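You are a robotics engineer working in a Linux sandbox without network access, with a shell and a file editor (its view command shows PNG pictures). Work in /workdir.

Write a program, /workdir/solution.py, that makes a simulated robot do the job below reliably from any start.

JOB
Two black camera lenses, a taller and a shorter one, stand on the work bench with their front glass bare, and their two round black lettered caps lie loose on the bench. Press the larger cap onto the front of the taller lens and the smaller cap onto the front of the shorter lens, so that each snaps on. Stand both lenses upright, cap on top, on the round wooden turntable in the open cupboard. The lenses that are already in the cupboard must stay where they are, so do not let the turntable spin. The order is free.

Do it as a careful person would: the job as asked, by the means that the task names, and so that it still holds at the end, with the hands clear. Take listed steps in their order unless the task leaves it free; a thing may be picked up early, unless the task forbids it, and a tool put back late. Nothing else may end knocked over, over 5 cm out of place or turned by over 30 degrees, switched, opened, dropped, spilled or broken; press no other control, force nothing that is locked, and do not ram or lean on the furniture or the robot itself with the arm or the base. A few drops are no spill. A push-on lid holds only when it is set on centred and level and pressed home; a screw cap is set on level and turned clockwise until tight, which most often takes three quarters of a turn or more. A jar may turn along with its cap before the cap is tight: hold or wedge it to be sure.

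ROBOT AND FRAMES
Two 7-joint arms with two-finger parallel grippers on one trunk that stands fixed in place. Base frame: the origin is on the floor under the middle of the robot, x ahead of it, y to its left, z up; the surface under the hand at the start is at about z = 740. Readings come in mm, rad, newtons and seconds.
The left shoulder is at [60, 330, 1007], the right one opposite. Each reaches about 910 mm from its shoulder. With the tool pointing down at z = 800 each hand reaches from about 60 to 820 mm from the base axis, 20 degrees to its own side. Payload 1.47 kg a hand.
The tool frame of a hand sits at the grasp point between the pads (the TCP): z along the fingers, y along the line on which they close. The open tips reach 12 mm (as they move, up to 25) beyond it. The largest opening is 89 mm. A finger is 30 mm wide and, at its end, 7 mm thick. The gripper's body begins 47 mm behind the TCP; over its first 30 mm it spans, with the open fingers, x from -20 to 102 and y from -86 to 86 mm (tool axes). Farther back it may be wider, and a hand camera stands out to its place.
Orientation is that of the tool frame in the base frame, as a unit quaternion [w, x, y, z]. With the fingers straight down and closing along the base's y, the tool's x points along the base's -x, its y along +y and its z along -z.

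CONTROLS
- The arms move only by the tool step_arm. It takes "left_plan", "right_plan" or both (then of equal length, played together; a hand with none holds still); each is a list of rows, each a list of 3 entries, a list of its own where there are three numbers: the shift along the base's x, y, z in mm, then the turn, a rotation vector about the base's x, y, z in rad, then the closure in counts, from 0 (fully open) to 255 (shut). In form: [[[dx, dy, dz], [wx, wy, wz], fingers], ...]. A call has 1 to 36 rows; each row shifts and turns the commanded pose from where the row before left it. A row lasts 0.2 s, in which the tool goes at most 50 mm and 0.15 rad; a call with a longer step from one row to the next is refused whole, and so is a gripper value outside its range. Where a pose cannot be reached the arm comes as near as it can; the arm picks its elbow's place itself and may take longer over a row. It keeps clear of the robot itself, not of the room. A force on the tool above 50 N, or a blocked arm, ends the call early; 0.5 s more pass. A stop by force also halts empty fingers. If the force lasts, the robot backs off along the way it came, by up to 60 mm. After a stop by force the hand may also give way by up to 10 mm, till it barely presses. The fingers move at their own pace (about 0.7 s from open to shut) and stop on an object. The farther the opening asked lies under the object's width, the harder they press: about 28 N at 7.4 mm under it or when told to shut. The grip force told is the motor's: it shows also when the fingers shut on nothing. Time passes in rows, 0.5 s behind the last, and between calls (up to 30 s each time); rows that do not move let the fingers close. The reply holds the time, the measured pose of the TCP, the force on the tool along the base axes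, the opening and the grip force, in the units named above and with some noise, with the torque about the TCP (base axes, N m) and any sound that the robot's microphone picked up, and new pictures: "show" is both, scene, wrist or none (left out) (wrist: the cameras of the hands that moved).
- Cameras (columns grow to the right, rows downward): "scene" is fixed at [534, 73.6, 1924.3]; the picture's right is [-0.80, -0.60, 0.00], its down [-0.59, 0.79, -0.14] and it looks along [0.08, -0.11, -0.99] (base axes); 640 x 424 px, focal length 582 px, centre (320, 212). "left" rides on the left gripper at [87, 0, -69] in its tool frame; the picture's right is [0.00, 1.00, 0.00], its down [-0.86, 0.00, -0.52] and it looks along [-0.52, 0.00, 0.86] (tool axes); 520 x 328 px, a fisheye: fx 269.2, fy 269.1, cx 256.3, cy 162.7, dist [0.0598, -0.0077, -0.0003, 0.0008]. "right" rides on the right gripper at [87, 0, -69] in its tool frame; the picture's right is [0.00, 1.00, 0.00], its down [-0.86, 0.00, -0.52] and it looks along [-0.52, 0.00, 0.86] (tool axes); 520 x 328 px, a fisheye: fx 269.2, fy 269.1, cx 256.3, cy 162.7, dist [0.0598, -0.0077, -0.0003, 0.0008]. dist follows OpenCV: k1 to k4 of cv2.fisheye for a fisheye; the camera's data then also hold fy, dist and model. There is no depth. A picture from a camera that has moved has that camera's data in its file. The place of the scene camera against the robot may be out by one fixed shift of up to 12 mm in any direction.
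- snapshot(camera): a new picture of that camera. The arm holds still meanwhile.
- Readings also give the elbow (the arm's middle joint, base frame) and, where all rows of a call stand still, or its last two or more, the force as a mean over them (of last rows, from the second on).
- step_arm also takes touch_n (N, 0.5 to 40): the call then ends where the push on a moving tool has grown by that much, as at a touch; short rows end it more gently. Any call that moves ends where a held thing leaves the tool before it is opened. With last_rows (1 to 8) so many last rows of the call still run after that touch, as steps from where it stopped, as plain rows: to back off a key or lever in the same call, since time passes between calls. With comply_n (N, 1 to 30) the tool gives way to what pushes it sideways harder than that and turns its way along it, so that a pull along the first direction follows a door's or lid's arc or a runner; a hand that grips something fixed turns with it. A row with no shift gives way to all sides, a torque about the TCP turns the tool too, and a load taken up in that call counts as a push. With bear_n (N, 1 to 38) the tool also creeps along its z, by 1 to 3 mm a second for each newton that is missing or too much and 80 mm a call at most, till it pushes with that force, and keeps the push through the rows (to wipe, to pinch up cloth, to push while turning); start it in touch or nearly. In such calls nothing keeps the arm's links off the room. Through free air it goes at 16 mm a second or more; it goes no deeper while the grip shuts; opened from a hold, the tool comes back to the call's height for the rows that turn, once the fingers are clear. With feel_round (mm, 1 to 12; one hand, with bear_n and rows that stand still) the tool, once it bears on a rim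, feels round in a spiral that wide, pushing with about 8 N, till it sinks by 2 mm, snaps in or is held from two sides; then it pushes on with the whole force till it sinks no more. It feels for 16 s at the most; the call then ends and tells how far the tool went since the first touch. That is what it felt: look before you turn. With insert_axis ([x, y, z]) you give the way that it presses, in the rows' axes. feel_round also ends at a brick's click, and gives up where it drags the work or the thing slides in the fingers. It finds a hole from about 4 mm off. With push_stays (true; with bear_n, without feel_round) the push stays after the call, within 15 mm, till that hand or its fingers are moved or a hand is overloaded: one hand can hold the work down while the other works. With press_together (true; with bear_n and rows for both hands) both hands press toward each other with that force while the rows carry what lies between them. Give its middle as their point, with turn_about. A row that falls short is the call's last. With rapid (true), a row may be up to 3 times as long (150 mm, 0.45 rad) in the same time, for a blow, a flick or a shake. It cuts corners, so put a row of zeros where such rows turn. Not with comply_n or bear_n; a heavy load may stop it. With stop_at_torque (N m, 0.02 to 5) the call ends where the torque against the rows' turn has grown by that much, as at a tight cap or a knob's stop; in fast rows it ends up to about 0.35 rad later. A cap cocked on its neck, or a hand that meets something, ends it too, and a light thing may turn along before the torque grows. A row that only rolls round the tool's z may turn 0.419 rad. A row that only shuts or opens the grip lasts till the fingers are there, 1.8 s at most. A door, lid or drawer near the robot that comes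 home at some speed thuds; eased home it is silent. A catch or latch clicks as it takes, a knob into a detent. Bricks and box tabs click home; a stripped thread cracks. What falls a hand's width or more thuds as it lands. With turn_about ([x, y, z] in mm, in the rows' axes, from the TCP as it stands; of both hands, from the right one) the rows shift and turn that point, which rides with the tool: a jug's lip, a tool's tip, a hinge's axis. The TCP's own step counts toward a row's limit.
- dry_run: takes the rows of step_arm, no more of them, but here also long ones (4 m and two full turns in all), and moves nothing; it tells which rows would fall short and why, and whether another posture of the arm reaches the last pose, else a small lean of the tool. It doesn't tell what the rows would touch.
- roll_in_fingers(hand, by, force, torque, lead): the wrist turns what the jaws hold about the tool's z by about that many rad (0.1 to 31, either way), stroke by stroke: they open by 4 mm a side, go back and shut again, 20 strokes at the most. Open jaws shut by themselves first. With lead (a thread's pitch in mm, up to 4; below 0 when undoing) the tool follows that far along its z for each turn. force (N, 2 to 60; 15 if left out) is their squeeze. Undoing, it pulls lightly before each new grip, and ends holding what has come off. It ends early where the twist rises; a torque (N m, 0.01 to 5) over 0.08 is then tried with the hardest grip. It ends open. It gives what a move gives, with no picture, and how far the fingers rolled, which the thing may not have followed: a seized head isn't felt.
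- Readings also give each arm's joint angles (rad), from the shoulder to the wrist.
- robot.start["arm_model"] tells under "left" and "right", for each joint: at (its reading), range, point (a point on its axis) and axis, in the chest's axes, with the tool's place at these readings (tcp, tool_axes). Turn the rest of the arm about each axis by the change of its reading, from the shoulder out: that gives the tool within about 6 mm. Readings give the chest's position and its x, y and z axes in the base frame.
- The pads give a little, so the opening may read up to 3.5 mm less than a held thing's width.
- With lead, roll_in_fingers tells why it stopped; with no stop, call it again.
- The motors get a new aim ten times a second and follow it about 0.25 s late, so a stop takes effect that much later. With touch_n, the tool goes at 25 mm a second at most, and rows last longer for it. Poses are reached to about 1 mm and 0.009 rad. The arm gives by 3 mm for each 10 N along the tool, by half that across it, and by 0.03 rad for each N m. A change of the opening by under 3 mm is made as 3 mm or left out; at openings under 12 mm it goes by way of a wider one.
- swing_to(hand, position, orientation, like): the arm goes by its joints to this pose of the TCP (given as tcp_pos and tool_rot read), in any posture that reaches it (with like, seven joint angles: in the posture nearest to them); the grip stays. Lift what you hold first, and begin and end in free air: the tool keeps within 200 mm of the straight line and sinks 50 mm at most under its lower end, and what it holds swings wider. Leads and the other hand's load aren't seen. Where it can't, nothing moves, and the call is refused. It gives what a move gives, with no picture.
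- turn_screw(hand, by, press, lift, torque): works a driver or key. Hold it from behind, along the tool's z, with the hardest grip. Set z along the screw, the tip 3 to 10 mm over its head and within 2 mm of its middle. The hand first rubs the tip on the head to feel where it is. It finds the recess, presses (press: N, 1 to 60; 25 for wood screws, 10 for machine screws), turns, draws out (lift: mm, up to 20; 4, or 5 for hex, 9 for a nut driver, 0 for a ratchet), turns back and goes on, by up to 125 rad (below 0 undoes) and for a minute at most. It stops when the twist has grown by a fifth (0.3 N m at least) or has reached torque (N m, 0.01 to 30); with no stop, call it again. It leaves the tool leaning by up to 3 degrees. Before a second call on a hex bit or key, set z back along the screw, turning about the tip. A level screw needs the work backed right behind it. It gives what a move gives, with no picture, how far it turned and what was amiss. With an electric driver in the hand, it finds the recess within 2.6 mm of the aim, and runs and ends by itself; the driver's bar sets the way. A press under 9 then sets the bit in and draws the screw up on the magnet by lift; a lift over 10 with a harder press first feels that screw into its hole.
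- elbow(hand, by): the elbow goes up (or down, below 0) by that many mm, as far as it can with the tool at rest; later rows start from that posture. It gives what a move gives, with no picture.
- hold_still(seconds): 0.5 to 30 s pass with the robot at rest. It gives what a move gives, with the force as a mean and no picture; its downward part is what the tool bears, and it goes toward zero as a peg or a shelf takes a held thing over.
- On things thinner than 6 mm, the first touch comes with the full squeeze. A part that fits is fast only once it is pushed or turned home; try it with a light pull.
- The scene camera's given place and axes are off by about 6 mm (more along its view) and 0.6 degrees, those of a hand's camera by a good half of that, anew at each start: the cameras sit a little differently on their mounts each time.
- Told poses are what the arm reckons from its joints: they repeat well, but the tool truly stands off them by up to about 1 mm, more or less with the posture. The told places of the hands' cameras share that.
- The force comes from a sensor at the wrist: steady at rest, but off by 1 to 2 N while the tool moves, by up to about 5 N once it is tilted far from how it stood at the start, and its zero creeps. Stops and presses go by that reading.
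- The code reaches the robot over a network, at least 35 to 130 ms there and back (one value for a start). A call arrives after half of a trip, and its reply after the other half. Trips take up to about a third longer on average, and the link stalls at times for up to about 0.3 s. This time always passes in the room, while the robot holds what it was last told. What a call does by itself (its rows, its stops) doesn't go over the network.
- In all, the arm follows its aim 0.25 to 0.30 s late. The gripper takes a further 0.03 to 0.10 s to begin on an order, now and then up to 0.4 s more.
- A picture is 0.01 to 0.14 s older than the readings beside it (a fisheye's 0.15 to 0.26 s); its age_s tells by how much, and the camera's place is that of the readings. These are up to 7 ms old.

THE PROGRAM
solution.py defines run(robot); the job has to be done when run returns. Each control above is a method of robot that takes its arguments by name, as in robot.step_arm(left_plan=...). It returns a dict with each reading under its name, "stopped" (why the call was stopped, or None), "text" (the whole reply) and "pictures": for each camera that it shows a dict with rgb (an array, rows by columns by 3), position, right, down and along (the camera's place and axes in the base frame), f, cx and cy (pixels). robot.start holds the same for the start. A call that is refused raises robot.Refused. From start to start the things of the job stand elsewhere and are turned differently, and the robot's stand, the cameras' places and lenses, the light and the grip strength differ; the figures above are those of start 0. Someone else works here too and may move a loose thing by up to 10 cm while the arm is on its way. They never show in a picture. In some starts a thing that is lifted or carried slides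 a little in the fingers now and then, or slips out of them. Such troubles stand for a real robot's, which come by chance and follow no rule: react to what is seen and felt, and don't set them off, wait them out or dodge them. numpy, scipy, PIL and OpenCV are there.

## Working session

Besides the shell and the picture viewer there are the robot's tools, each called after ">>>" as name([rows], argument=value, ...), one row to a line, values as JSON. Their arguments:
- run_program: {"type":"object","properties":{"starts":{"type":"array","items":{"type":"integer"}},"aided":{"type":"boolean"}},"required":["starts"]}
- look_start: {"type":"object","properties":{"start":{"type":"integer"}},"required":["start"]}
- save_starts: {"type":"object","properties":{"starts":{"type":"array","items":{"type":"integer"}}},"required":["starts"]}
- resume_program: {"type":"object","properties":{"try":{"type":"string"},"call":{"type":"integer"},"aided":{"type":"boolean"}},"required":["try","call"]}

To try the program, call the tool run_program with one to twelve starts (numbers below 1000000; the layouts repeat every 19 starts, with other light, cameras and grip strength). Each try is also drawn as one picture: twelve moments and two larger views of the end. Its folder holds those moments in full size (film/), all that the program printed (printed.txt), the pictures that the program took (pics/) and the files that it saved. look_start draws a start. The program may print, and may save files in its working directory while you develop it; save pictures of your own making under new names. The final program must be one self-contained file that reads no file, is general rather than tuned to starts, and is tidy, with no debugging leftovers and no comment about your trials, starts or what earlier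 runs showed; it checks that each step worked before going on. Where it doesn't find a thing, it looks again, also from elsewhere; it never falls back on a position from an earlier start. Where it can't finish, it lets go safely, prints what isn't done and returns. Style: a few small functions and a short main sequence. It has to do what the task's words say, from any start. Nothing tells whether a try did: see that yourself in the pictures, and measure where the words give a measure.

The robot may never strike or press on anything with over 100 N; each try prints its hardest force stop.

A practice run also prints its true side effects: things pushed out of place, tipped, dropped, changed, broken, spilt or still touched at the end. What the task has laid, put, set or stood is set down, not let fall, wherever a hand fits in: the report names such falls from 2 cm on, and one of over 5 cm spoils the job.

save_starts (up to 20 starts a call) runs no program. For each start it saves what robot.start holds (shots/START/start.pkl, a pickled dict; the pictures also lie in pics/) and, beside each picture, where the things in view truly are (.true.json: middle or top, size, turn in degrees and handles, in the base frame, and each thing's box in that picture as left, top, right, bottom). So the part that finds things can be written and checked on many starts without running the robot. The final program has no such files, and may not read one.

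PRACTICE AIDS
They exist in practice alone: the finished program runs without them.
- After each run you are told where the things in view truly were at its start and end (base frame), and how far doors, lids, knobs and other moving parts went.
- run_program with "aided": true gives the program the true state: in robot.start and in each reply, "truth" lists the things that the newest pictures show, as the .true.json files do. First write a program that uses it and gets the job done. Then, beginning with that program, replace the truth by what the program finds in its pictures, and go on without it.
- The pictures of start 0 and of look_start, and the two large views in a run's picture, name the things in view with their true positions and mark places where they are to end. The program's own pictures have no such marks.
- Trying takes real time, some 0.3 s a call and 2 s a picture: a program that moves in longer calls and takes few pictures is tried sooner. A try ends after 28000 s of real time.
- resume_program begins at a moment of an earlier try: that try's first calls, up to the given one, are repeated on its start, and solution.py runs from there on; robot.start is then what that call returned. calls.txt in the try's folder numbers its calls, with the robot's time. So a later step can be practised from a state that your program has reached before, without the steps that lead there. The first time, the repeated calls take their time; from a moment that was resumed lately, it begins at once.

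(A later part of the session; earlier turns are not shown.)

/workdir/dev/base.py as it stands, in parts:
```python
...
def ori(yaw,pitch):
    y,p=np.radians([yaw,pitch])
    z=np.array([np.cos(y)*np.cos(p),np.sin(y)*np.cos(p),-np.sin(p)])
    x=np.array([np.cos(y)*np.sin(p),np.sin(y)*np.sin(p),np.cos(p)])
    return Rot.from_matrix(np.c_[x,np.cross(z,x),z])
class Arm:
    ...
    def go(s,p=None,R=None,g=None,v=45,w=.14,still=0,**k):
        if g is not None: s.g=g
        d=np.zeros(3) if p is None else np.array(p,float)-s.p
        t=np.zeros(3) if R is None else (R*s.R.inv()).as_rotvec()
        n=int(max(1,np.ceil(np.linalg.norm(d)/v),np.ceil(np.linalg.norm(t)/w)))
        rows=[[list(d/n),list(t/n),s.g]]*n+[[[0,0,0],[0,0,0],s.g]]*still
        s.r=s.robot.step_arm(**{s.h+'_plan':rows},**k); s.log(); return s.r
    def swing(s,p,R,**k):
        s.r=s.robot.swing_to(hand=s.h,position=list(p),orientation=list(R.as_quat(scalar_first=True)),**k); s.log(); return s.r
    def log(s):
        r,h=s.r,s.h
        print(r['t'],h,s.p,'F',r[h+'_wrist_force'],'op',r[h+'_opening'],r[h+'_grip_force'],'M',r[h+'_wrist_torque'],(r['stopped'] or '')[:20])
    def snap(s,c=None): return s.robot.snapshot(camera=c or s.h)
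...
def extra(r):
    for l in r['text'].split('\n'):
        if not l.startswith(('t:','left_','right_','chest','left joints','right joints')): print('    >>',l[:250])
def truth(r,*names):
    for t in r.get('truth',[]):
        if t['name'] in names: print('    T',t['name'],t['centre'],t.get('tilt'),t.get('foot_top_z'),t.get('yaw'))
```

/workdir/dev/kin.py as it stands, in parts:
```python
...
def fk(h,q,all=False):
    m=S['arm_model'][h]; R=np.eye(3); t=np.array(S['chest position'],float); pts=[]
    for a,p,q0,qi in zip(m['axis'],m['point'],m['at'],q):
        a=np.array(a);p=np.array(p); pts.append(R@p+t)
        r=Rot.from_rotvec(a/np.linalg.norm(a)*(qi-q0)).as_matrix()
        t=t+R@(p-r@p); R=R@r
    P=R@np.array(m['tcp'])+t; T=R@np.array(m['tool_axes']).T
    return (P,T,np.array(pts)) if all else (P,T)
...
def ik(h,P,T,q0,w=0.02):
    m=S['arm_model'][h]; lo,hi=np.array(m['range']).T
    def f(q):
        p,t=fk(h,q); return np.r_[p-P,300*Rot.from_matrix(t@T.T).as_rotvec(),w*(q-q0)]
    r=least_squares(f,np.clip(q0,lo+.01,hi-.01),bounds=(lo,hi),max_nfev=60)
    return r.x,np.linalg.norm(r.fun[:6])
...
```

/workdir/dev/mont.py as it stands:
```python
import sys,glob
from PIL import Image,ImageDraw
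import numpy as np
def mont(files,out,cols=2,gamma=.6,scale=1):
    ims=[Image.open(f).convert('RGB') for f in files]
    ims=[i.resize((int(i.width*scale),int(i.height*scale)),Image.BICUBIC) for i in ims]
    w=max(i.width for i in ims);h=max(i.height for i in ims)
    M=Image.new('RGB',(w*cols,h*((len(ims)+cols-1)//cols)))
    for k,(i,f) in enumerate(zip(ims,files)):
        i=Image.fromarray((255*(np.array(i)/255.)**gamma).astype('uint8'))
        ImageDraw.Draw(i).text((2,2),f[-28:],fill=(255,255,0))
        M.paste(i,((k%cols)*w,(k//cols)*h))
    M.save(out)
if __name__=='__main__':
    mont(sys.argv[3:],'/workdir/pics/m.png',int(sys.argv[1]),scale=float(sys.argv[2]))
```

View /workdir/pics/m.png

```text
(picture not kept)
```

```bash
cd /workdir; cat > dev/t2.py <<'E'
from kin import *
np.set_printoptions(precision=2,suppress=True,linewidth=200)
for P,y,p,q6 in [([450,150,1000],-25,90,1),([480,130,930],-25,22,-1),([530,120,804],-24,20,-1),([380,170,804],-24,20,-1),([700,80,1055],-20,20,-1),([899,63,1047],-17,20,0)]:
    q,e=ik('left',np.array(P),ori(y,p),np.array([.4,.3,0,2,0,q6,0])); print(P,q,round(e,2),fk('left',q,True)[2][[3,4]].ravel(),fk('right',q)[0])
E
cd dev; python3 t2.py; cd ..
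cat >> dev/base.py <<'E'
def cnt(w): return int(np.clip(round(255*(1-w/89)),0,255))
def tr(r,name):
    for t in r['truth']:
        if t['name']==name: return np.array(t['centre'])
def press(A):
    p0=A.p; out=p0[:2]-[60,330 if A.h=='left' else -330]; out/=np.linalg.norm(out); tot=np.zeros(3)
    for i in range(14):
        F=np.array(A.r[A.h+'_wrist_force'])
        d=np.r_[-out*.7*1.5+.6*(p0-A.p)[:2]+.1*F[:2],-1.5]; tot+=d
        A.r=A.robot.step_arm(**{A.h+'_plan':[[list(d),[0,0,0],A.g]]}); A.log()
        if 'heard' in A.r['text'] or A.r[A.h+'_wrist_force'][2]>40: extra(A.r); break
    ok='snap' in A.r['text']; print('tot',tot)
    A.r=A.robot.step_arm(**{A.h+'_plan':[[list(-tot/3),[0,0,0],A.g]]*3+[[[0,0,10],[0,0,0],A.g]]}); A.log()
    return ok
E
cat dev/base.py > solution.py; cat >> solution.py <<'E'
def run(robot):
    L,R=Arm(robot,'left'),Arm(robot,'right')
    r=R.go([250,-330,1280])
    D=ori(0,90); L.swing([450,150,1000],D,like=[.4,0,0,2,0,1,0])
    for name,c,l,top,d,tip in [('wide-angle lens',[331,80,744],[530,120],839,74,17.6),('ultra-wide lens',[351,-100,744],[530,-20],797,64,20.2)]:
      N=(name,name+' front cap')
      for off in [4.5,3.5,2.5,1.5,0]:
        print('#### OFF',off); log=L.log; L.log=lambda:0
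        c=np.array(c,float)
        L.go([c[0],c[1],900],D,g=cnt(d+14)); L.go(c+[0,0,tip+15],D); L.go(c+[0,0,tip+.5],D)
        L.go(g=cnt(d-4),still=3)
        L.go([c[0],c[1],900],D)
        L.go([l[0],l[1],900],D); L.go([l[0]+off,l[1],top+tip+20],D); L.go([l[0]+off,l[1],top+tip+10],D)
        L.log=log
        L.go(L.p-[0,0,15],v=1,touch_n=3);truth(L.snap('scene'),*N)
        L.go(g=0,still=3); L.go([l[0],l[1],top+70],D); truth(L.snap(),*N)
        L.go([l[0],l[1],top+42],g=255,still=3)
        L.go(L.p-[0,0,15],v=1,touch_n=3)
        ok=press(L)
        L.go([l[0],l[1],top+70],D,g=0,still=3); r=L.snap(); truth(r,*N)
        if ok: break
        c=tr(r,N[1]); l=tr(r,N[0])
E
```

```text
[450, 150, 1000] [ 0.42 -0.15  0.01  2.11  0.    1.18 -0.01] 0.0 [  66.27  326.08 1304.8   381.01  181.54 1246.78] [ 450.01 -150.38  999.93]
[480, 130, 930] [ 0.43  0.17  0.03  2.89  0.02 -1.1  -0.01] 0.0 [ 152.01  286.07 1286.89  246.61  238.15  952.12] [ 480.   -130.34  930.04]
[530, 120, 804] [ 0.41  0.82  0.01  2.52  0.   -1.43 -0.01] 0.0 [ 288.96  228.7  1168.22  294.25  224.43  817.12] [ 529.99 -120.34  804.03]
[380, 170, 804] [ 1.7   1.5  -0.77  2.97  0.4  -1.66  1.33] 0.0 [ 57.83  32.57 990.79 192.53 334.16 871.55] [ 379.99 -170.38  804.05]
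[700, 80, 1055] [ 0.43  0.32 -0.04  2.08  0.08 -0.48 -0.04] 0.0 [ 189.38  272.58 1269.08  456.64  165.2  1068.18] [ 699.98  -80.34 1054.98]
[899, 63, 1047] [ 0.33  1.01 -0.03  0.95  0.01 -0.04  0.02] 0.0 [ 322.2   242.92 1117.98  652.8   139.61 1060.13] [ 898.95  -63.33 1046.92]
```

>>> run_program(starts=[1], aided=true)

```text
start 1: the program crashed; ended at 40 s after 34 calls; force stops 0; side effects: none; picture: runs/006_start1/film.png
truly, at the start (base frame, mm): ultra-wide lens middle [530.0, -20.0, 771.0], turned -90.0 degrees; wide-angle lens middle [530.0, 120.0, 792.0], turned -90.0 degrees; turntable platter top [991.0, 1.0, 983.0], turned -90.0 degrees; cupboard wing latch middle [540.0, -345.0, 1172.0], turned to 90.0 degrees (shut 0.0, open 90.0)
truly, at the end (base frame, mm): 
truly, parts that move: cupboard wing latch turns from 0 (shut) to 90 (open) degrees: 90 at the start, 90 to 90 on the way, 90 at the end; wide-angle lens focus ring turns from 0 (shut) to 120 (open) degrees: 0 at the start, 0 to 0 on the way, 0 at the end; ultra-wide lens focus ring turns from 0 (shut) to 120 (open) degrees: 0 at the start, 0 to 0 on the way, 0 at the end; left cupboard door turns from 0 (shut) to 125 (open) degrees: 0 at the start, 0 to 0 on the way, 0 at the end; right cupboard door turns from 0 (shut) to 128 (open) degrees: 128 at the start, 128 to 128 on the way, 128 at the end
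06, 0.0] 
#### OFF 4.5
18.2 left [534.9 120.5 861. ] F [-0.4, -0.1, 0.6] op 73.6 18.5 M [0.01, -0.03, 0.01] stopped in row 9 (le
    T wide-angle lens [530.0, 120.0, 792.0] 0 [744.0, 839.0] -90.0
    T wide-angle lens front cap [535.0, 120.0, 843.0] 1 [838.0, 848.0] -90.0
20.0 left [535.  120.5 861. ] F [-0.1, -0.1, 0.1] op 88.8 0.1 M [0.01, -0.02, 0.01] 
21.0 left [529.6 119.9 909.1] F [0.0, 0.0, -0.4] op 88.8 0.1 M [0.0, 0.01, 0.0] 
22.5 left [530.4 119.7 880.6] F [-0.4, 0.2, -0.3] op 0.0 22.7 M [-0.04, -0.06, 0.01] 
25.7 left [530.8 119.7 871.2] F [-0.4, 0.4, 0.8] op 0.0 22.3 M [-0.05, -0.02, 0.01] stopped in row 13 (l
26.5 left [530.3 120.1 871. ] F [0.2, 0.0, 3.3] op 0.0 21.8 M [-0.05, -0.1, 0.01] 
27.3 left [530.5 120.1 870.8] F [-0.1, 0.1, 4.8] op 0.0 21.8 M [-0.04, -0.11, 0.01] 
28.1 left [529.9 119.7 870.6] F [0.4, 0.6, 5.8] op 0.0 21.8 M [-0.05, -0.12, 0.0] 
28.9 left [530.2 120.6 870.5] F [0.3, 0.0, 8.4] op 0.0 22.2 M [-0.08, -0.15, 0.0] 
29.7 left [530.  120.4 870.4] F [0.2, 0.5, 9.6] op 0.0 22.2 M [-0.06, -0.21, 0.01] 
30.5 left [529.9 120.3 870.3] F [0.3, 0.4, 11.0] op 0.0 22.3 M [0.0, -0.25, 0.01] 
31.4 left [529.9 120.2 870.2] F [0.3, 0.6, 13.4] op 0.0 21.9 M [-0.01, -0.22, 0.01] 
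32.2 left [530.2 120.1 870.1] F [-0.4, 0.9, 15.4] op 0.0 21.8 M [-0.02, -0.24, 0.01] 
33.0 left [530.  120.1 870. ] F [-0.3, 0.7, 16.2] op 0.0 21.9 M [-0.03, -0.29, 0.01] 
33.8 left [529.7 120.1 869.8] F [-0.2, 0.5, 19.4] op 0.0 21.4 M [-0.01, -0.31, 0.02] 
34.6 left [529.8 120.  869.8] F [-0.8, 0.5, 21.0] op 0.0 21.6 M [0.01, -0.37, 0.02] 
35.4 left [529.9 120.  869.6] F [-0.8, 0.9, 23.8] op 0.0 21.7 M [-0.05, -0.37, 0.02] 
36.2 left [529.7 120.1 869.6] F [-0.2, 0.3, 24.7] op 0.0 22.4 M [-0.04, -0.4, 0.01] 
37.0 left [529.7 120.  869.5] F [-0.5, 0.5, 26.5] op 0.0 22.0 M [-0.05, -0.37, 0.01] 
tot [ -7.33   3.22 -21.  ]
38.5 left [530.1 119.8 881.3] F [0.0, 0.1, -0.2] op 0.0 23.0 M [-0.02, -0.01, 0.0] 
39.9 left [529.9 120.2 908.3] F [-0.4, 0.1, 0.0] op 88.8 0.1 M [-0.03, -0.06, 0.0] 
#### OFF 3.5
Traceback (most recent call last):
  File "solution.py", line 64, in run
    L.go([c[0],c[1],900],D,g=cnt(d+14)); L.go(c+[0,0,tip+15],D); L.go(c+[0,0,tip+.5],D)
          ~^^^
IndexError: too many indices for array: array is 0-dimensional, but 1 were indexed
```

```bash
cd /workdir; sed -i 's/-out\*.7\*1.5+/-out*.45*4+/; s/,-1.5\]; tot/,-4]; tot/' dev/base.py
cat dev/base.py > solution.py; cat >> solution.py <<'E'
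def run(robot):
    L,R=Arm(robot,'left'),Arm(robot,'right')
    r=R.go([250,-330,1280])
    D=ori(0,90); L.swing([450,150,1000],D,like=[.4,0,0,2,0,1,0])
    for name,c,l,top,d,tip in [('wide-angle lens',[331,80,744],[530,120],839,74,17.6),('ultra-wide lens',[351,-100,744],[530,-20],797,64,20.2)]:
      N=(name,name+' front cap')
      for off in [3.5,2.5,1.5,0]:
        print('#### OFF',off); log=L.log; L.log=lambda:0
        c=np.array(c,float)
        L.go([c[0],c[1],900],D,g=cnt(d+14)); L.go(c+[0,0,tip+15],D); L.go(c+[0,0,tip+.5],D)
        L.go(g=cnt(d-4),still=3)
        L.go([c[0],c[1],900],D)
        L.go([l[0],l[1],900],D); L.go([l[0]+off,l[1],top+tip+20],D); L.go([l[0]+off,l[1],top+tip+10],D)
        L.go(L.p-[0,0,15],v=1,touch_n=3); log(); truth(L.snap('scene'),*N); c=np.r_[L.p[:2],top+4]
        L.go(g=0,still=3); L.go([l[0],l[1],top+70],D)
        L.go([l[0],l[1],top+42],g=255,still=3)
        L.log=log
        L.go(L.p-[0,0,15],v=1,touch_n=3)
        ok=press(L)
        L.go([l[0],l[1],top+70],D,g=0,still=3); L.snap(); L.go([l[0]-100,l[1],top+70],D); r=L.snap(); truth(r,*N)
        if ok: break
        if tr(r,N[1]) is not None: c=tr(r,N[1])
E
```

```text
(no output)
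```

>>> run_program(starts=[1], aided=true)

```text
start 1: the program ran to its end; ended at 155 s after 133 calls; force stops 0; side effects: none; picture: runs/007_start1/film.png
truly, at the start (base frame, mm): ultra-wide lens middle [530.0, -20.0, 771.0], turned -90.0 degrees; wide-angle lens middle [530.0, 120.0, 792.0], turned -90.0 degrees; turntable platter top [991.0, 1.0, 983.0], turned -90.0 degrees; cupboard wing latch middle [540.0, -345.0, 1172.0], turned to 90.0 degrees (shut 0.0, open 90.0)
truly, at the end (base frame, mm): ultra-wide lens middle [531.0, -21.0, 771.0], turned -90.0 degrees; wide-angle lens middle [533.0, 121.0, 792.0], turned -90.0 degrees; turntable platter top [991.0, 1.0, 983.0], turned -90.0 degrees; ultra-wide lens front cap middle [531.0, -21.0, 799.0], turned -90.0 degrees; ultra-wide lens focus ring middle [531.0, -21.0, 787.0], turned to 0.0 degrees (shut 0.0, open 120.0); wide-angle lens front cap middle [533.0, 121.0, 841.0], turned -89.0 degrees; wide-angle lens focus ring middle [533.0, 121.0, 804.0], turned to 0.0 degrees (shut 0.0, open 120.0); rear lens cap middle [533.0, 121.0, 747.0], turned -90.0 degrees; cupboard wing latch middle [540.0, -345.0, 1172.0], turned to 90.0 degrees (shut 0.0, open 90.0); right cupboard door middle [646.0, -255.0, 990.0], turned to 128.0 degrees (shut 0.0, open 128.0); camera battery middle [506.0, -391.0, 750.0], turned -70.0 degrees; red card case lid middle [594.0, -395.0, 754.0], turned to -0.0 degrees (shut 0.0, open 125.0)
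truly, parts that move: cupboard wing latch turns from 0 (shut) to 90 (open) degrees: 90 at the start, 90 to 90 on the way, 90 at the end; wide-angle lens focus ring turns from 0 (shut) to 120 (open) degrees: 0 at the start, 0 to 0 on the way, 0 at the end; ultra-wide lens focus ring turns from 0 (shut) to 120 (open) degrees: 0 at the start, 0 to 0 on the way, 0 at the end; left cupboard door turns from 0 (shut) to 125 (open) degrees: 0 at the start, 0 to 0 on the way, 0 at the end; right cupboard door turns from 0 (shut) to 128 (open) degrees: 128 at the start, 128 to 128 on the way, 128 at the end; ultra-wide lens aperture ring turns from 0 (shut) to 51 (open) degrees: 0 at the start, 0 to 0 on the way, 0 at the end; red card case lid turns from 0 (shut) to 125 (open) degrees: -0 at the start, -0 to -0 on the way, -0 at the end
.4, 0.3] op 0.0 19.9 M [-0.05, 0.0, 0.0] stopped in row 11 (l
116.9 left [530.8 -19.4 828.9] F [0.5, -0.1, 4.6] op 0.0 22.2 M [-0.01, -0.16, 0.01] 
117.7 left [530.4 -19.5 828.8] F [0.7, 0.2, 8.8] op 0.0 21.5 M [-0.02, -0.2, 0.0] 
118.5 left [530.3 -19.3 828.5] F [0.4, -0.2, 13.5] op 0.0 21.9 M [-0.02, -0.24, 0.0] 
119.3 left [530.5 -19.5 827.9] F [-0.5, 0.3, 19.3] op 0.0 22.1 M [0.01, -0.32, 0.02] 
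120.1 left [530.5 -19.5 827.7] F [-0.4, 0.6, 24.9] op 0.0 21.8 M [-0.01, -0.39, 0.02] 
120.9 left [530.4 -19.4 827.6] F [-1.0, 0.2, 28.6] op 0.0 21.8 M [0.0, -0.38, 0.01] 
121.7 left [530.3 -19.5 827.5] F [-1.1, 0.5, 33.9] op 0.0 21.8 M [0.01, -0.33, 0.01] 
122.5 left [530.5 -19.6 827.4] F [-1.9, 1.3, 39.2] op 0.0 22.4 M [0.04, -0.32, 0.01] 
123.3 left [530.4 -19.6 827.4] F [-1.8, 0.3, 43.8] op 0.0 22.2 M [0.05, -0.31, 0.02] 
tot [-10.29   9.31 -36.  ]
124.8 left [530.7 -20.  838.6] F [-0.2, 0.1, -0.6] op 0.0 19.9 M [-0.02, -0.02, -0.01] 
126.2 left [529.8 -19.3 868.1] F [0.0, 0.0, -0.8] op 88.8 0.1 M [-0.01, 0.0, 0.0] 
127.7 left [430.1 -19.8 866.4] F [-0.1, -0.2, -0.5] op 88.8 0.0 M [0.02, -0.01, 0.01] 
    T ultra-wide lens [531.0, -21.0, 771.0] 0 [745.0, 797.0] -90.0
    T ultra-wide lens front cap [534.0, -21.0, 800.0] 3 [794.0, 806.0] -90.0
#### OFF 1.5
138.9 left [531.4 -20.2 820.4] F [-0.1, 0.1, 0.5] op 64.0 18.2 M [-0.04, -0.01, 0.0] stopped in row 10 (l
    T ultra-wide lens [531.0, -21.0, 771.0] 0 [744.0, 797.0] -90.0
    T ultra-wide lens front cap [531.0, -20.0, 800.0] 1 [795.0, 805.0] -90.0
146.7 left [530.7 -20.6 828.4] F [0.0, 0.3, 0.0] op 0.0 20.8 M [-0.06, 0.0, 0.02] stopped in row 14 (l
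147.5 left [530.4 -20.3 828.2] F [0.1, -0.4, 4.5] op 0.0 21.4 M [-0.05, 0.02, 0.01] 
148.3 left [530.3 -20.3 828. ] F [-0.1, 0.0, 10.3] op 0.0 22.2 M [-0.04, 0.06, 0.01] 
149.1 left [529.9 -20.1 828. ] F [0.4, 0.0, 15.7] op 0.0 22.0 M [-0.04, 0.05, 0.01] 
149.9 left [529.8 -20.2 827.7] F [0.0, 0.5, 19.6] op 0.0 22.1 M [-0.02, 0.03, 0.01] 
150.8 left [529.6 -20.4 826.8] F [-1.0, 1.4, 25.3] op 0.0 21.7 M [0.02, 0.27, 0.01] 
    >> heard: snap
tot [ -5.74   4.52 -20.  ]
152.2 left [529.9 -19.7 837.7] F [-0.1, 0.1, -0.5] op 0.0 21.2 M [-0.03, -0.01, 0.0] 
153.6 left [530.2 -20.4 867.9] F [-0.1, 0.0, -0.3] op 88.8 0.0 M [-0.01, -0.01, 0.0] 
154.9 left [430.8 -19.4 866.2] F [0.6, 0.2, -0.6] op 88.8 0.1 M [-0.05, 0.08, 0.0] 
    T ultra-wide lens [531.0, -21.0, 771.0] 0 [745.0, 797.0] -90.0
    T ultra-wide lens front cap [531.0, -21.0, 799.0] 0 [795.0, 803.0] -90.0
```

```bash
cd /workdir; cat $(ls -d runs/* | tail -1)/printed.txt | tail -n +3 | grep -B1 -E "OFF|T |>>|tot|stopped" | cut -c1-110
```

```text
#### OFF 3.5
18.6 left [533.8 120.8 859.5] F [-0.2, 0.2, -0.1] op 73.6 18.2 M [-0.04, -0.03, 0.01] stopped in row 10 (l
    T wide-angle lens [530.0, 120.0, 792.0] 0 [744.0, 839.0] -90.0
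    T wide-angle lens front cap [535.0, 120.0, 843.0] 2 [837.0, 849.0] -90.0
26.1 left [530.7 120.1 871.2] F [-0.9, 0.2, 1.0] op 0.0 22.0 M [-0.02, -0.08, 0.01] stopped in row 14 (l
--
32.6 left [529.9 120.4 869.2] F [-1.0, 0.2, 42.2] op 0.0 22.1 M [0.01, -0.08, 0.0] 
tot [-11.33   4.92 -32.  ]
--
37.0 left [430.3 120.2 908.3] F [-0.1, 0.1, 0.1] op 88.8 0.1 M [-0.03, -0.01, 0.01] 
    T wide-angle lens [530.0, 120.0, 792.0] 0 [744.0, 839.0] -90.0
    T wide-angle lens front cap [535.0, 120.0, 842.0] 3 [836.0, 848.0] -89.0
#### OFF 2.5
47.6 left [532.8 120.8 860.1] F [-0.3, -0.1, 0.3] op 73.6 18.4 M [0.01, -0.04, 0.01] stopped in row 9 (le
    T wide-angle lens [533.0, 121.0, 792.0] 0 [744.0, 839.0] -90.0
    T wide-angle lens front cap [533.0, 120.0, 842.0] 0 [838.0, 846.0] -89.0
55.4 left [530.6 119.7 870.4] F [-0.6, 0.4, 0.1] op 0.0 22.1 M [-0.04, -0.05, 0.02] stopped in row 15 (l
--
59.6 left [529.6 119.7 868.6] F [-2.3, 1.1, 26.8] op 0.0 21.9 M [0.05, 0.29, 0.01] 
    >> heard: snap
tot [ -7.01   3.09 -20.  ]
--
63.9 left [429.9 119.9 908.7] F [-0.5, 0.6, -0.2] op 88.8 0.1 M [-0.08, -0.06, 0.01] 
    T wide-angle lens [533.0, 121.0, 792.0] 0 [744.0, 839.0] -90.0
    T wide-angle lens front cap [533.0, 121.0, 841.0] 0 [836.0, 845.0] -89.0
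#### OFF 3.5
77.2 left [534.2 -20.4 821. ] F [-0.4, 0.4, 0.5] op 64.0 18.8 M [-0.04, -0.06, 0.01] stopped in row 10 (l
    T ultra-wide lens [530.0, -20.0, 771.0] 0 [744.0, 797.0] -90.0
    T ultra-wide lens front cap [533.0, -21.0, 800.0] 3 [795.0, 806.0] -90.0
85.0 left [530.3 -20.6 829.1] F [-0.5, 0.2, 0.3] op 0.0 22.7 M [-0.01, -0.07, 0.01] stopped in row 14 (l
--
92.4 left [529.8 -20.8 827.4] F [-1.2, 1.5, 44.4] op 0.0 22.2 M [0.03, -0.15, 0.01] 
tot [-11.26   8.53 -36.  ]
--
96.7 left [429.8 -20.5 867.3] F [0.1, -0.2, -0.5] op 88.8 0.0 M [0.02, 0.02, 0.02] 
    T ultra-wide lens [530.0, -21.0, 771.0] 0 [745.0, 797.0] -90.0
    T ultra-wide lens front cap [532.0, -20.0, 800.0] 2 [795.0, 806.0] -90.0
#### OFF 2.5
108.8 left [533.  -20.3 820.9] F [0.0, -0.2, 0.1] op 64.0 18.3 M [-0.02, -0.03, 0.0] stopped in row 12 (l
    T ultra-wide lens [530.0, -21.0, 771.0] 0 [744.0, 797.0] -90.0
    T ultra-wide lens front cap [534.0, -20.0, 801.0] 2 [795.0, 807.0] -90.0
116.0 left [531.1 -19.6 829.3] F [-0.1, 0.4, 0.3] op 0.0 19.9 M [-0.05, 0.0, 0.0] stopped in row 11 (l
--
123.3 left [530.4 -19.6 827.4] F [-1.8, 0.3, 43.8] op 0.0 22.2 M [0.05, -0.31, 0.02] 
tot [-10.29   9.31 -36.  ]
--
127.7 left [430.1 -19.8 866.4] F [-0.1, -0.2, -0.5] op 88.8 0.0 M [0.02, -0.01, 0.01] 
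    T ultra-wide lens [531.0, -21.0, 771.0] 0 [745.0, 797.0] -90.0
    T ultra-wide lens front cap [534.0, -21.0, 800.0] 3 [794.0, 806.0] -90.0
#### OFF 1.5
138.9 left [531.4 -20.2 820.4] F [-0.1, 0.1, 0.5] op 64.0 18.2 M [-0.04, -0.01, 0.0] stopped in row 10 (l
    T ultra-wide lens [531.0, -21.0, 771.0] 0 [744.0, 797.0] -90.0
    T ultra-wide lens front cap [531.0, -20.0, 800.0] 1 [795.0, 805.0] -90.0
146.7 left [530.7 -20.6 828.4] F [0.0, 0.3, 0.0] op 0.0 20.8 M [-0.06, 0.0, 0.02] stopped in row 14 (l
--
150.8 left [529.6 -20.4 826.8] F [-1.0, 1.4, 25.3] op 0.0 21.7 M [0.02, 0.27, 0.01] 
    >> heard: snap
tot [ -5.74   4.52 -20.  ]
--
154.9 left [430.8 -19.4 866.2] F [0.6, 0.2, -0.6] op 88.8 0.1 M [-0.05, 0.08, 0.0] 
    T ultra-wide lens [531.0, -21.0, 771.0] 0 [745.0, 797.0] -90.0
    T ultra-wide lens front cap [531.0, -21.0, 799.0] 0 [795.0, 803.0] -90.0
```

```bash
cd /workdir; cat dev/base.py > solution.py; sed -i "s/'M',r\[h+'_wrist_torque'\]/'q',r[h+'_joint angles']/" solution.py; cat >> solution.py <<'E'
def run(robot):
    L,R=Arm(robot,'left'),Arm(robot,'right')
    L.go([450,150,1000],ori(0,90)); L.go([350,420,1100],ori(0,90))
    for A,s,name,l,hg,pitch,yaw,spot in [(R,-1,'ultra-wide lens',[531,-21],43,25,3,[892,-35]),(L,1,'wide-angle lens',[533,121],65,20,-12,[906,63])]:
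        N=(name,name+' front cap','wooden turntable','portrait lens')
        az=np.degrees(np.arctan2(l[1]-330*s,l[0]-60)); T=ori(az,pitch); u=np.array([np.cos(np.radians(az)),np.sin(np.radians(az)),0])
        A.swing([480,130*s,1000],ori(-25*s,22),like=[.43,.1,0,2.85,0,-1,0])
        A.go([680,20,1075],ori(yaw,0),still=2); A.snap()
        g=np.array(l+[740+hg])-6*u; z=T.apply([0,0,1])
        A.go(g-40*u+[0,0,110],T,still=2); A.snap()
        A.go(g-20*u+[0,0,60],T,still=2,touch_n=8); A.snap()
        A.go(g,T,v=5,touch_n=6); A.snap()
        extra(A.go(g=255,still=3)); truth(A.snap(),*N)
        A.go(g+[0,0,20],T,v=5,still=3); truth(A.snap('scene'),*N)
        T2=ori(yaw,pitch); u=np.array([np.cos(np.radians(yaw)),np.sin(np.radians(yaw)),0]); e=np.array(spot+[983+hg])-6*u
        extra(A.go([690,e[1]+30,e[2]+9],T2,v=30,still=2)); A.snap()
        extra(A.go([830,e[1]+20,e[2]+9],T2,v=10,touch_n=8)); A.snap()
        extra(A.go(e+[0,0,9],T2,v=5,touch_n=8)); truth(A.snap(),*N)
        extra(A.go(e-[0,0,6],T2,v=1,touch_n=2.5)); truth(A.snap(),*N)
        extra(A.go(g=0,still=3)); truth(A.snap(),*N)
        A.go(A.p-60*u,v=10,touch_n=8)
        A.go([690,e[1]+30,e[2]+9],T2,v=30,still=2);truth(A.snap(),*N)
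        A.go([480,130*s,1050],ori(-25*s,22)); A.go([450,330*s,1100],ori(0,22))
E
```

```text
(no output)
```

>>> resume_program(try="runs/007_start1", call=133, aided=true)

```text
start 1: the program crashed; ended at 189 s after 22 calls; force stops 0; side effects: lens focus is still touched; picture: runs/008_start1/film.png
truly, at the start (base frame, mm): ultra-wide lens middle [530.0, -20.0, 771.0], turned -90.0 degrees; wide-angle lens middle [530.0, 120.0, 792.0], turned -90.0 degrees; turntable platter top [991.0, 1.0, 983.0], turned -90.0 degrees; cupboard wing latch middle [540.0, -345.0, 1172.0], turned to 90.0 degrees (shut 0.0, open 90.0)
truly, at the end (base frame, mm): ultra-wide lens middle [784.0, -11.0, 1022.0], turned -120.0 degrees; wide-angle lens middle [533.0, 121.0, 792.0], turned -90.0 degrees; turntable platter top [991.0, 1.0, 983.0], turned -90.0 degrees; ultra-wide lens focus ring middle [784.0, -11.0, 1038.0], turned to 0.0 degrees (shut 0.0, open 120.0); ultra-wide lens front cap middle [784.0, -11.0, 1050.0], turned -120.0 degrees; portrait lens focus switch middle [949.0, 29.0, 1030.0], slid to 0.0 (shut 0.0, open 5.0); portrait lens middle [990.0, 15.0, 1034.0], turned -90.0 degrees; portrait lens focus ring middle [990.0, 15.0, 1059.0], turned to 0.0 degrees (shut 0.0, open 120.0); rear lens cap middle [990.0, 15.0, 990.0], turned -90.0 degrees; portrait lens front cap middle [990.0, 15.0, 1082.0], turned -90.0 degrees; wooden turntable middle [991.0, 1.0, 973.0], turned to -0.0 degrees (shut 0.0, open 360.0); telephoto lens aperture ring middle [998.0, -114.0, 1004.0], turned to 0.0 degrees (shut 0.0, open 51.0); telephoto lens middle [999.0, -114.0, 1063.0], turned -90.0 degrees; telephoto lens focus ring middle [999.0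, -114.0, 1080.0], turned to 0.0 degrees (shut 0.0, open 120.0); rear lens cap middle [998.0, -114.0, 990.0], turned -90.0 degrees; telephoto lens front cap middle [999.0, -114.0, 1141.0], turned -90.0 degrees
truly, parts that move: cupboard wing latch turns from 0 (shut) to 90 (open) degrees: 90 at the start, 90 to 90 on the way, 90 at the end; wide-angle lens focus ring turns from 0 (shut) to 120 (open) degrees: 0 at the start, 0 to 0 on the way, 0 at the end; ultra-wide lens focus ring turns from 0 (shut) to 120 (open) degrees: 0 at the start, 0 to 0 on the way, 0 at the end; left cupboard door turns from 0 (shut) to 125 (open) degrees: 0 at the start, 0 to 0 on the way, 0 at the end; right cupboard door turns from 0 (shut) to 128 (open) degrees: 128 at the start, 128 to 128 on the way, 128 at the end; camera power dial turns from 0 (shut) to 45 (open) degrees: 0 at the start, 0 to 0 on the way, 0 at the end; portrait lens focus ring turns from 0 (shut) to 120 (open) degrees: 0 at the start, 0 to 0 on the way, 0 at the end; wooden turntable turns from 0 (shut) to 360 (open) degrees: -0 at the start, -0 to -0 on the way, -0 at the end
7, -1.047, -0.079] 
172.3 right [509.8 -35.3 843.1] F [-2.1, -1.0, 0.4] op 88.8 0.1 q [0.421, 0.593, 0.171, 2.559, 0.024, -1.136, -0.098] 
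175.7 right [525.7 -24.7 783.8] F [-2.1, -1.2, 0.5] op 88.8 0.1 q [0.442, 0.836, 0.15, 2.395, 0.014, -1.218, -0.124] 
177.6 right [525.5 -25.  783.8] F [-2.1, -1.3, 0.5] op 68.8 27.8 q [0.44, 0.834, 0.15, 2.396, 0.014, -1.218, -0.124] 
    T ultra-wide lens [531.0, -21.0, 771.0] 0 [745.0, 797.0] -90.0
    T ultra-wide lens front cap [531.0, -21.0, 799.0] 0 [795.0, 803.0] -90.0
179.7 right [525.5 -24.1 803.1] F [-2.0, -0.9, -2.8] op 68.8 27.9 q [0.436, 0.764, 0.157, 2.431, 0.021, -1.182, -0.12] 
    T ultra-wide lens [531.0, -20.0, 790.0] 0 [764.0, 816.0] -90.0
    T ultra-wide lens front cap [531.0, -20.0, 818.0] 0 [814.0, 822.0] -90.0
182.9 right [ 689.5   -5.3 1034.8] F [-1.8, -1.2, -1.6] op 68.8 27.8 q [0.819, 0.623, -0.063, 1.433, 1.702, -0.621, -1.339] 
187.4 right [ 775.4  -12.  1034.6] F [-1.1, -1.5, -0.9] op 68.8 27.5 q [0.574, 1.103, 0.288, 0.478, 1.974, -0.768, -2.084] 
    >> right hand out of reach, approached as far as the arm can: row 10 (row 10: the arm is stretched; short by 8.0 mm and 0.0 rad)
188.3 right [ 776.4  -12.6 1034.2] F [-1.2, -1.1, -1.3] op 68.8 27.9 q [0.569, 1.101, 0.295, 0.48, 1.969, -0.766, -2.084] 
    >> right hand out of reach, approached as far as the arm can: row 1 (row 1: the arm is stretched; short by 4.0 mm and 0.0 rad)
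    T ultra-wide lens [784.0, -11.0, 1022.0] 0 [995.0, 1048.0] -120.0
    T ultra-wide lens front cap [784.0, -11.0, 1050.0] 0 [1045.0, 1054.0] -120.0
    T portrait lens [990.0, 15.0, 1034.0] 0 [987.0, 1080.0] -90.0
    T wooden turntable [991.0, 1.0, 973.0] None None None
Traceback (most recent call last):
  File "solution.py", line 73, in run
    extra(A.go(e-[0,0,6],T2,v=1,touch_n=2.5)); truth(A.snap(),*N)
          ~~~~^^^^^^^^^^^^^^^^^^^^^^^^^^^^^^
  File "solution.py", line 22, in go
    s.r=s.robot.step_arm(**{s.h+'_plan':rows},**k); s.log(); return s.r
        ~~~~~~~~~~~~~~~~^^^^^^^^^^^^^^^^^^^^^^^^^^
Refused: the rows must be a list of 1 to 36 entries
```

```bash
cd /workdir; d=$(ls -d runs/* | tail -1); head -n 34 $d/printed.txt | tail -n +3 | cut -c1-160;  python3 dev/mont.py 4 .7 $(ls $d/pics/*right.png | tail -10 | sed -n '2p;4,5p;8,10p') $(ls $d/pics/*left.png | tail -11| sed -n '1p;3p;5p;8p;10,11p')
```

```text
164.3 right [ 479.8 -129.6  999.7] F [-1.9, -1.1, 0.9] op 88.8 0.1 q [0.459, -0.178, 0.007, 2.908, 0.044, -0.775, -0.023] 
166.5 right [ 680.8   19.6 1075. ] F [-1.7, -1.7, 1.6] op 88.8 0.1 q [0.737, 0.716, 0.084, 1.618, 0.902, -1.04, -0.642] 
169.0 right [491.8 -46.4 892.8] F [-1.9, -0.9, 0.7] op 88.8 0.2 q [0.41, 0.368, 0.187, 2.69, 0.037, -1.047, -0.079] 
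172.3 right [509.8 -35.3 843.1] F [-2.1, -1.0, 0.4] op 88.8 0.1 q [0.421, 0.593, 0.171, 2.559, 0.024, -1.136, -0.098] 
175.7 right [525.7 -24.7 783.8] F [-2.1, -1.2, 0.5] op 88.8 0.1 q [0.442, 0.836, 0.15, 2.395, 0.014, -1.218, -0.124] 
177.6 right [525.5 -25.  783.8] F [-2.1, -1.3, 0.5] op 68.8 27.8 q [0.44, 0.834, 0.15, 2.396, 0.014, -1.218, -0.124] 
    T ultra-wide lens [531.0, -21.0, 771.0] 0 [745.0, 797.0] -90.0
    T ultra-wide lens front cap [531.0, -21.0, 799.0] 0 [795.0, 803.0] -90.0
179.7 right [525.5 -24.1 803.1] F [-2.0, -0.9, -2.8] op 68.8 27.9 q [0.436, 0.764, 0.157, 2.431, 0.021, -1.182, -0.12] 
    T ultra-wide lens [531.0, -20.0, 790.0] 0 [764.0, 816.0] -90.0
    T ultra-wide lens front cap [531.0, -20.0, 818.0] 0 [814.0, 822.0] -90.0
182.9 right [ 689.5   -5.3 1034.8] F [-1.8, -1.2, -1.6] op 68.8 27.8 q [0.819, 0.623, -0.063, 1.433, 1.702, -0.621, -1.339] 
187.4 right [ 775.4  -12.  1034.6] F [-1.1, -1.5, -0.9] op 68.8 27.5 q [0.574, 1.103, 0.288, 0.478, 1.974, -0.768, -2.084] 
    >> right hand out of reach, approached as far as the arm can: row 10 (row 10: the arm is stretched; short by 8.0 mm and 0.0 rad)
188.3 right [ 776.4  -12.6 1034.2] F [-1.2, -1.1, -1.3] op 68.8 27.9 q [0.569, 1.101, 0.295, 0.48, 1.969, -0.766, -2.084] 
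    >> right hand out of reach, approached as far as the arm can: row 1 (row 1: the arm is stretched; short by 4.0 mm and 0.0 rad)
    T ultra-wide lens [784.0, -11.0, 1022.0] 0 [995.0, 1048.0] -120.0
    T ultra-wide lens front cap [784.0, -11.0, 1050.0] 0 [1045.0, 1054.0] -120.0
    T portrait lens [990.0, 15.0, 1034.0] 0 [987.0, 1080.0] -90.0
    T wooden turntable [991.0, 1.0, 973.0] None None None
Traceback (most recent call last):
  File "solution.py", line 73, in run
    extra(A.go(e-[0,0,6],T2,v=1,touch_n=2.5)); truth(A.snap(),*N)
          ~~~~^^^^^^^^^^^^^^^^^^^^^^^^^^^^^^
  File "solution.py", line 22, in go
    s.r=s.robot.step_arm(**{s.h+'_plan':rows},**k); s.log(); return s.r
        ~~~~~~~~~~~~~~~~^^^^^^^^^^^^^^^^^^^^^^^^^^
```

View /workdir/pics/m.png

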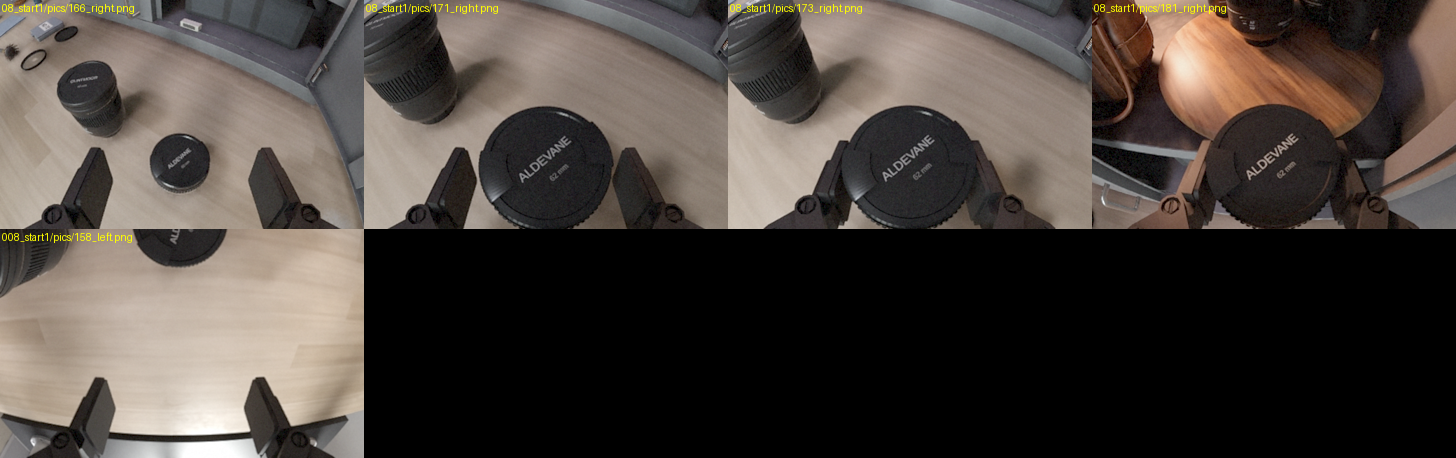

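```bash
cd /workdir; cat > dev/t2.py <<'E'
from kin import *
np.set_printoptions(precision=2,suppress=True,linewidth=200)
def planar(r,z,p,q6):
    T=ori(0,p)
    def f(x):
        P,t=fk('left',[0,x[0],0,x[1],0,x[2],0]); return np.r_[P[0]-60-r,P[2]-z,300*Rot.from_matrix(t@T.T).as_rotvec()[1]]
    s=least_squares(f,[.4,2.2,q6]); return s.x,round(np.linalg.norm(s.fun),1)
for z,p,q6 in [(805,20,-1),(805,24,-1),(783,25,-1),(915,20,-1),(760,90,1),(900,90,1)]:
    print(z,p,*[f'{r}:{planar(r,z,p,q6)[0]}' for r in ([380,420,460,500,600] if p<80 else [200,250,300,600,700])])
E
cd dev; python3 t2.py; cd ..
cat >> dev/base.py <<'E'
def azim(A,p): return np.degrees(np.arctan2(p[1]-(330 if A.h=='left' else -330),p[0]-60))
def plane(A,p,pitch,v=30,still=0,**k):
    p=np.array(p,float); p0,R0=A.p,A.R; n=int(min(34,max(1,np.ceil(np.linalg.norm(p-p0)/v),np.ceil((ori(azim(A,p),pitch)*R0.inv()).magnitude()/.08))))
    pi0=np.degrees(np.arcsin(-R0.apply([0,0,1])[2])); rows=[]
    for i in range(1,n+1):
        R=ori(azim(A,p0+(p-p0)*i/n),pi0+(pitch-pi0)*i/n); rows.append([list((p-p0)/n),list((R*R0.inv()).as_rotvec()),A.g]); R0=R
    A.r=A.robot.step_arm(**{A.h+'_plan':rows+[[[0,0,0],[0,0,0],A.g]]*still},**k); A.log(); extra(A.r); return A.r
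E
cat dev/base.py > solution.py; sed -i "s/'M',r\[h+'_wrist_torque'\]/'q',r[h+'_joint angles']/" solution.py; cat >> solution.py <<'E'
def run(robot):
    L,R=Arm(robot,'left'),Arm(robot,'right')
    L.go([450,150,1000],ori(0,90)); L.go([350,420,1100],ori(0,90))
    U=lambda az:np.array([np.cos(np.radians(az)),np.sin(np.radians(az)),0])
    for A,s,name,l,hg,pitch,spot in [(R,-1,'ultra-wide lens',[531,-21],43,25,[892,-35]),(L,1,'wide-angle lens',[533,121],65,20,[906,63])]:
        N=(name,)
        u=U(azim(A,l)); g=np.array(l+[740+hg])-6*u
        A.swing(g-40*u+[0,0,200],ori(azim(A,l),pitch),like=[abs(np.radians(azim(A,l))),.1,0,2.85,0,-1,0])
        plane(A,[700,20,1075],0,still=2); A.snap()
        plane(A,g-40*u+[0,0,110],pitch,still=2); A.snap()
        plane(A,g-20*u+[0,0,60],pitch,touch_n=8)
        plane(A,g,pitch,v=5,touch_n=6)
        extra(A.go(g=255,still=3)); truth(A.snap(),*N)
        plane(A,g+[0,0,20],pitch,v=5,still=3); truth(A.snap('scene'),*N)
        u=U(azim(A,spot)); e=np.array(spot+[983+hg])-6*u
        plane(A,[700,20,e[2]+9],pitch)
        plane(A,[850,10,e[2]+9],pitch,v=10,touch_n=8)
        plane(A,e+[0,0,9],pitch,v=5,touch_n=8); truth(A.snap(),*N)
        plane(A,e-[0,0,6],pitch,v=1,touch_n=2.5); truth(A.snap(),*N)
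        extra(A.go(g=20,still=3)); truth(A.snap(),*N)
        plane(A,A.p-50*u,pitch,v=10,touch_n=8)
        plane(A,[700,20,1075],pitch,touch_n=8); plane(A,[700,20,1075],0,still=2);truth(A.snap(),*N)
        plane(A,[480,130*s,1050],22); plane(A,[450,330*s,1100],22)
E
```

```text
805 20 380:[ 0.94  2.85 -1.87] 420:[ 0.87  2.77 -1.72] 460:[ 0.83  2.67 -1.59] 500:[ 0.82  2.57 -1.47] 600:[ 0.86  2.26 -1.2 ]
805 24 380:[ 0.85  2.9  -1.75] 420:[ 0.78  2.81 -1.6 ] 460:[ 0.75  2.71 -1.47] 500:[ 0.74  2.6  -1.36] 600:[ 0.8   2.28 -1.09]
783 25 380:[ 0.93  2.85 -1.77] 420:[ 0.87  2.77 -1.62] 460:[ 0.83  2.67 -1.49] 500:[ 0.82  2.56 -1.37] 600:[ 0.86  2.25 -1.1 ]
915 20 380:[ 0.24  3.12 -1.44] 420:[ 0.26  3.   -1.34] 460:[ 0.29  2.88 -1.25] 500:[ 0.34  2.75 -1.17] 600:[ 0.49  2.41 -0.98]
760 90 200:[-0.44  3.19  0.39] 250:[-0.22  3.02  0.34] 300:[-0.06  2.85  0.35] 600:[0.7  1.67 0.78] 700:[1.09 0.95 1.09]
900 90 200:[-1.02  2.98  1.18] 250:[-0.74  2.86  1.02] 300:[-0.51  2.72  0.93] 600:[0.5  1.57 1.08] 700:[0.99 0.74 1.41]
```

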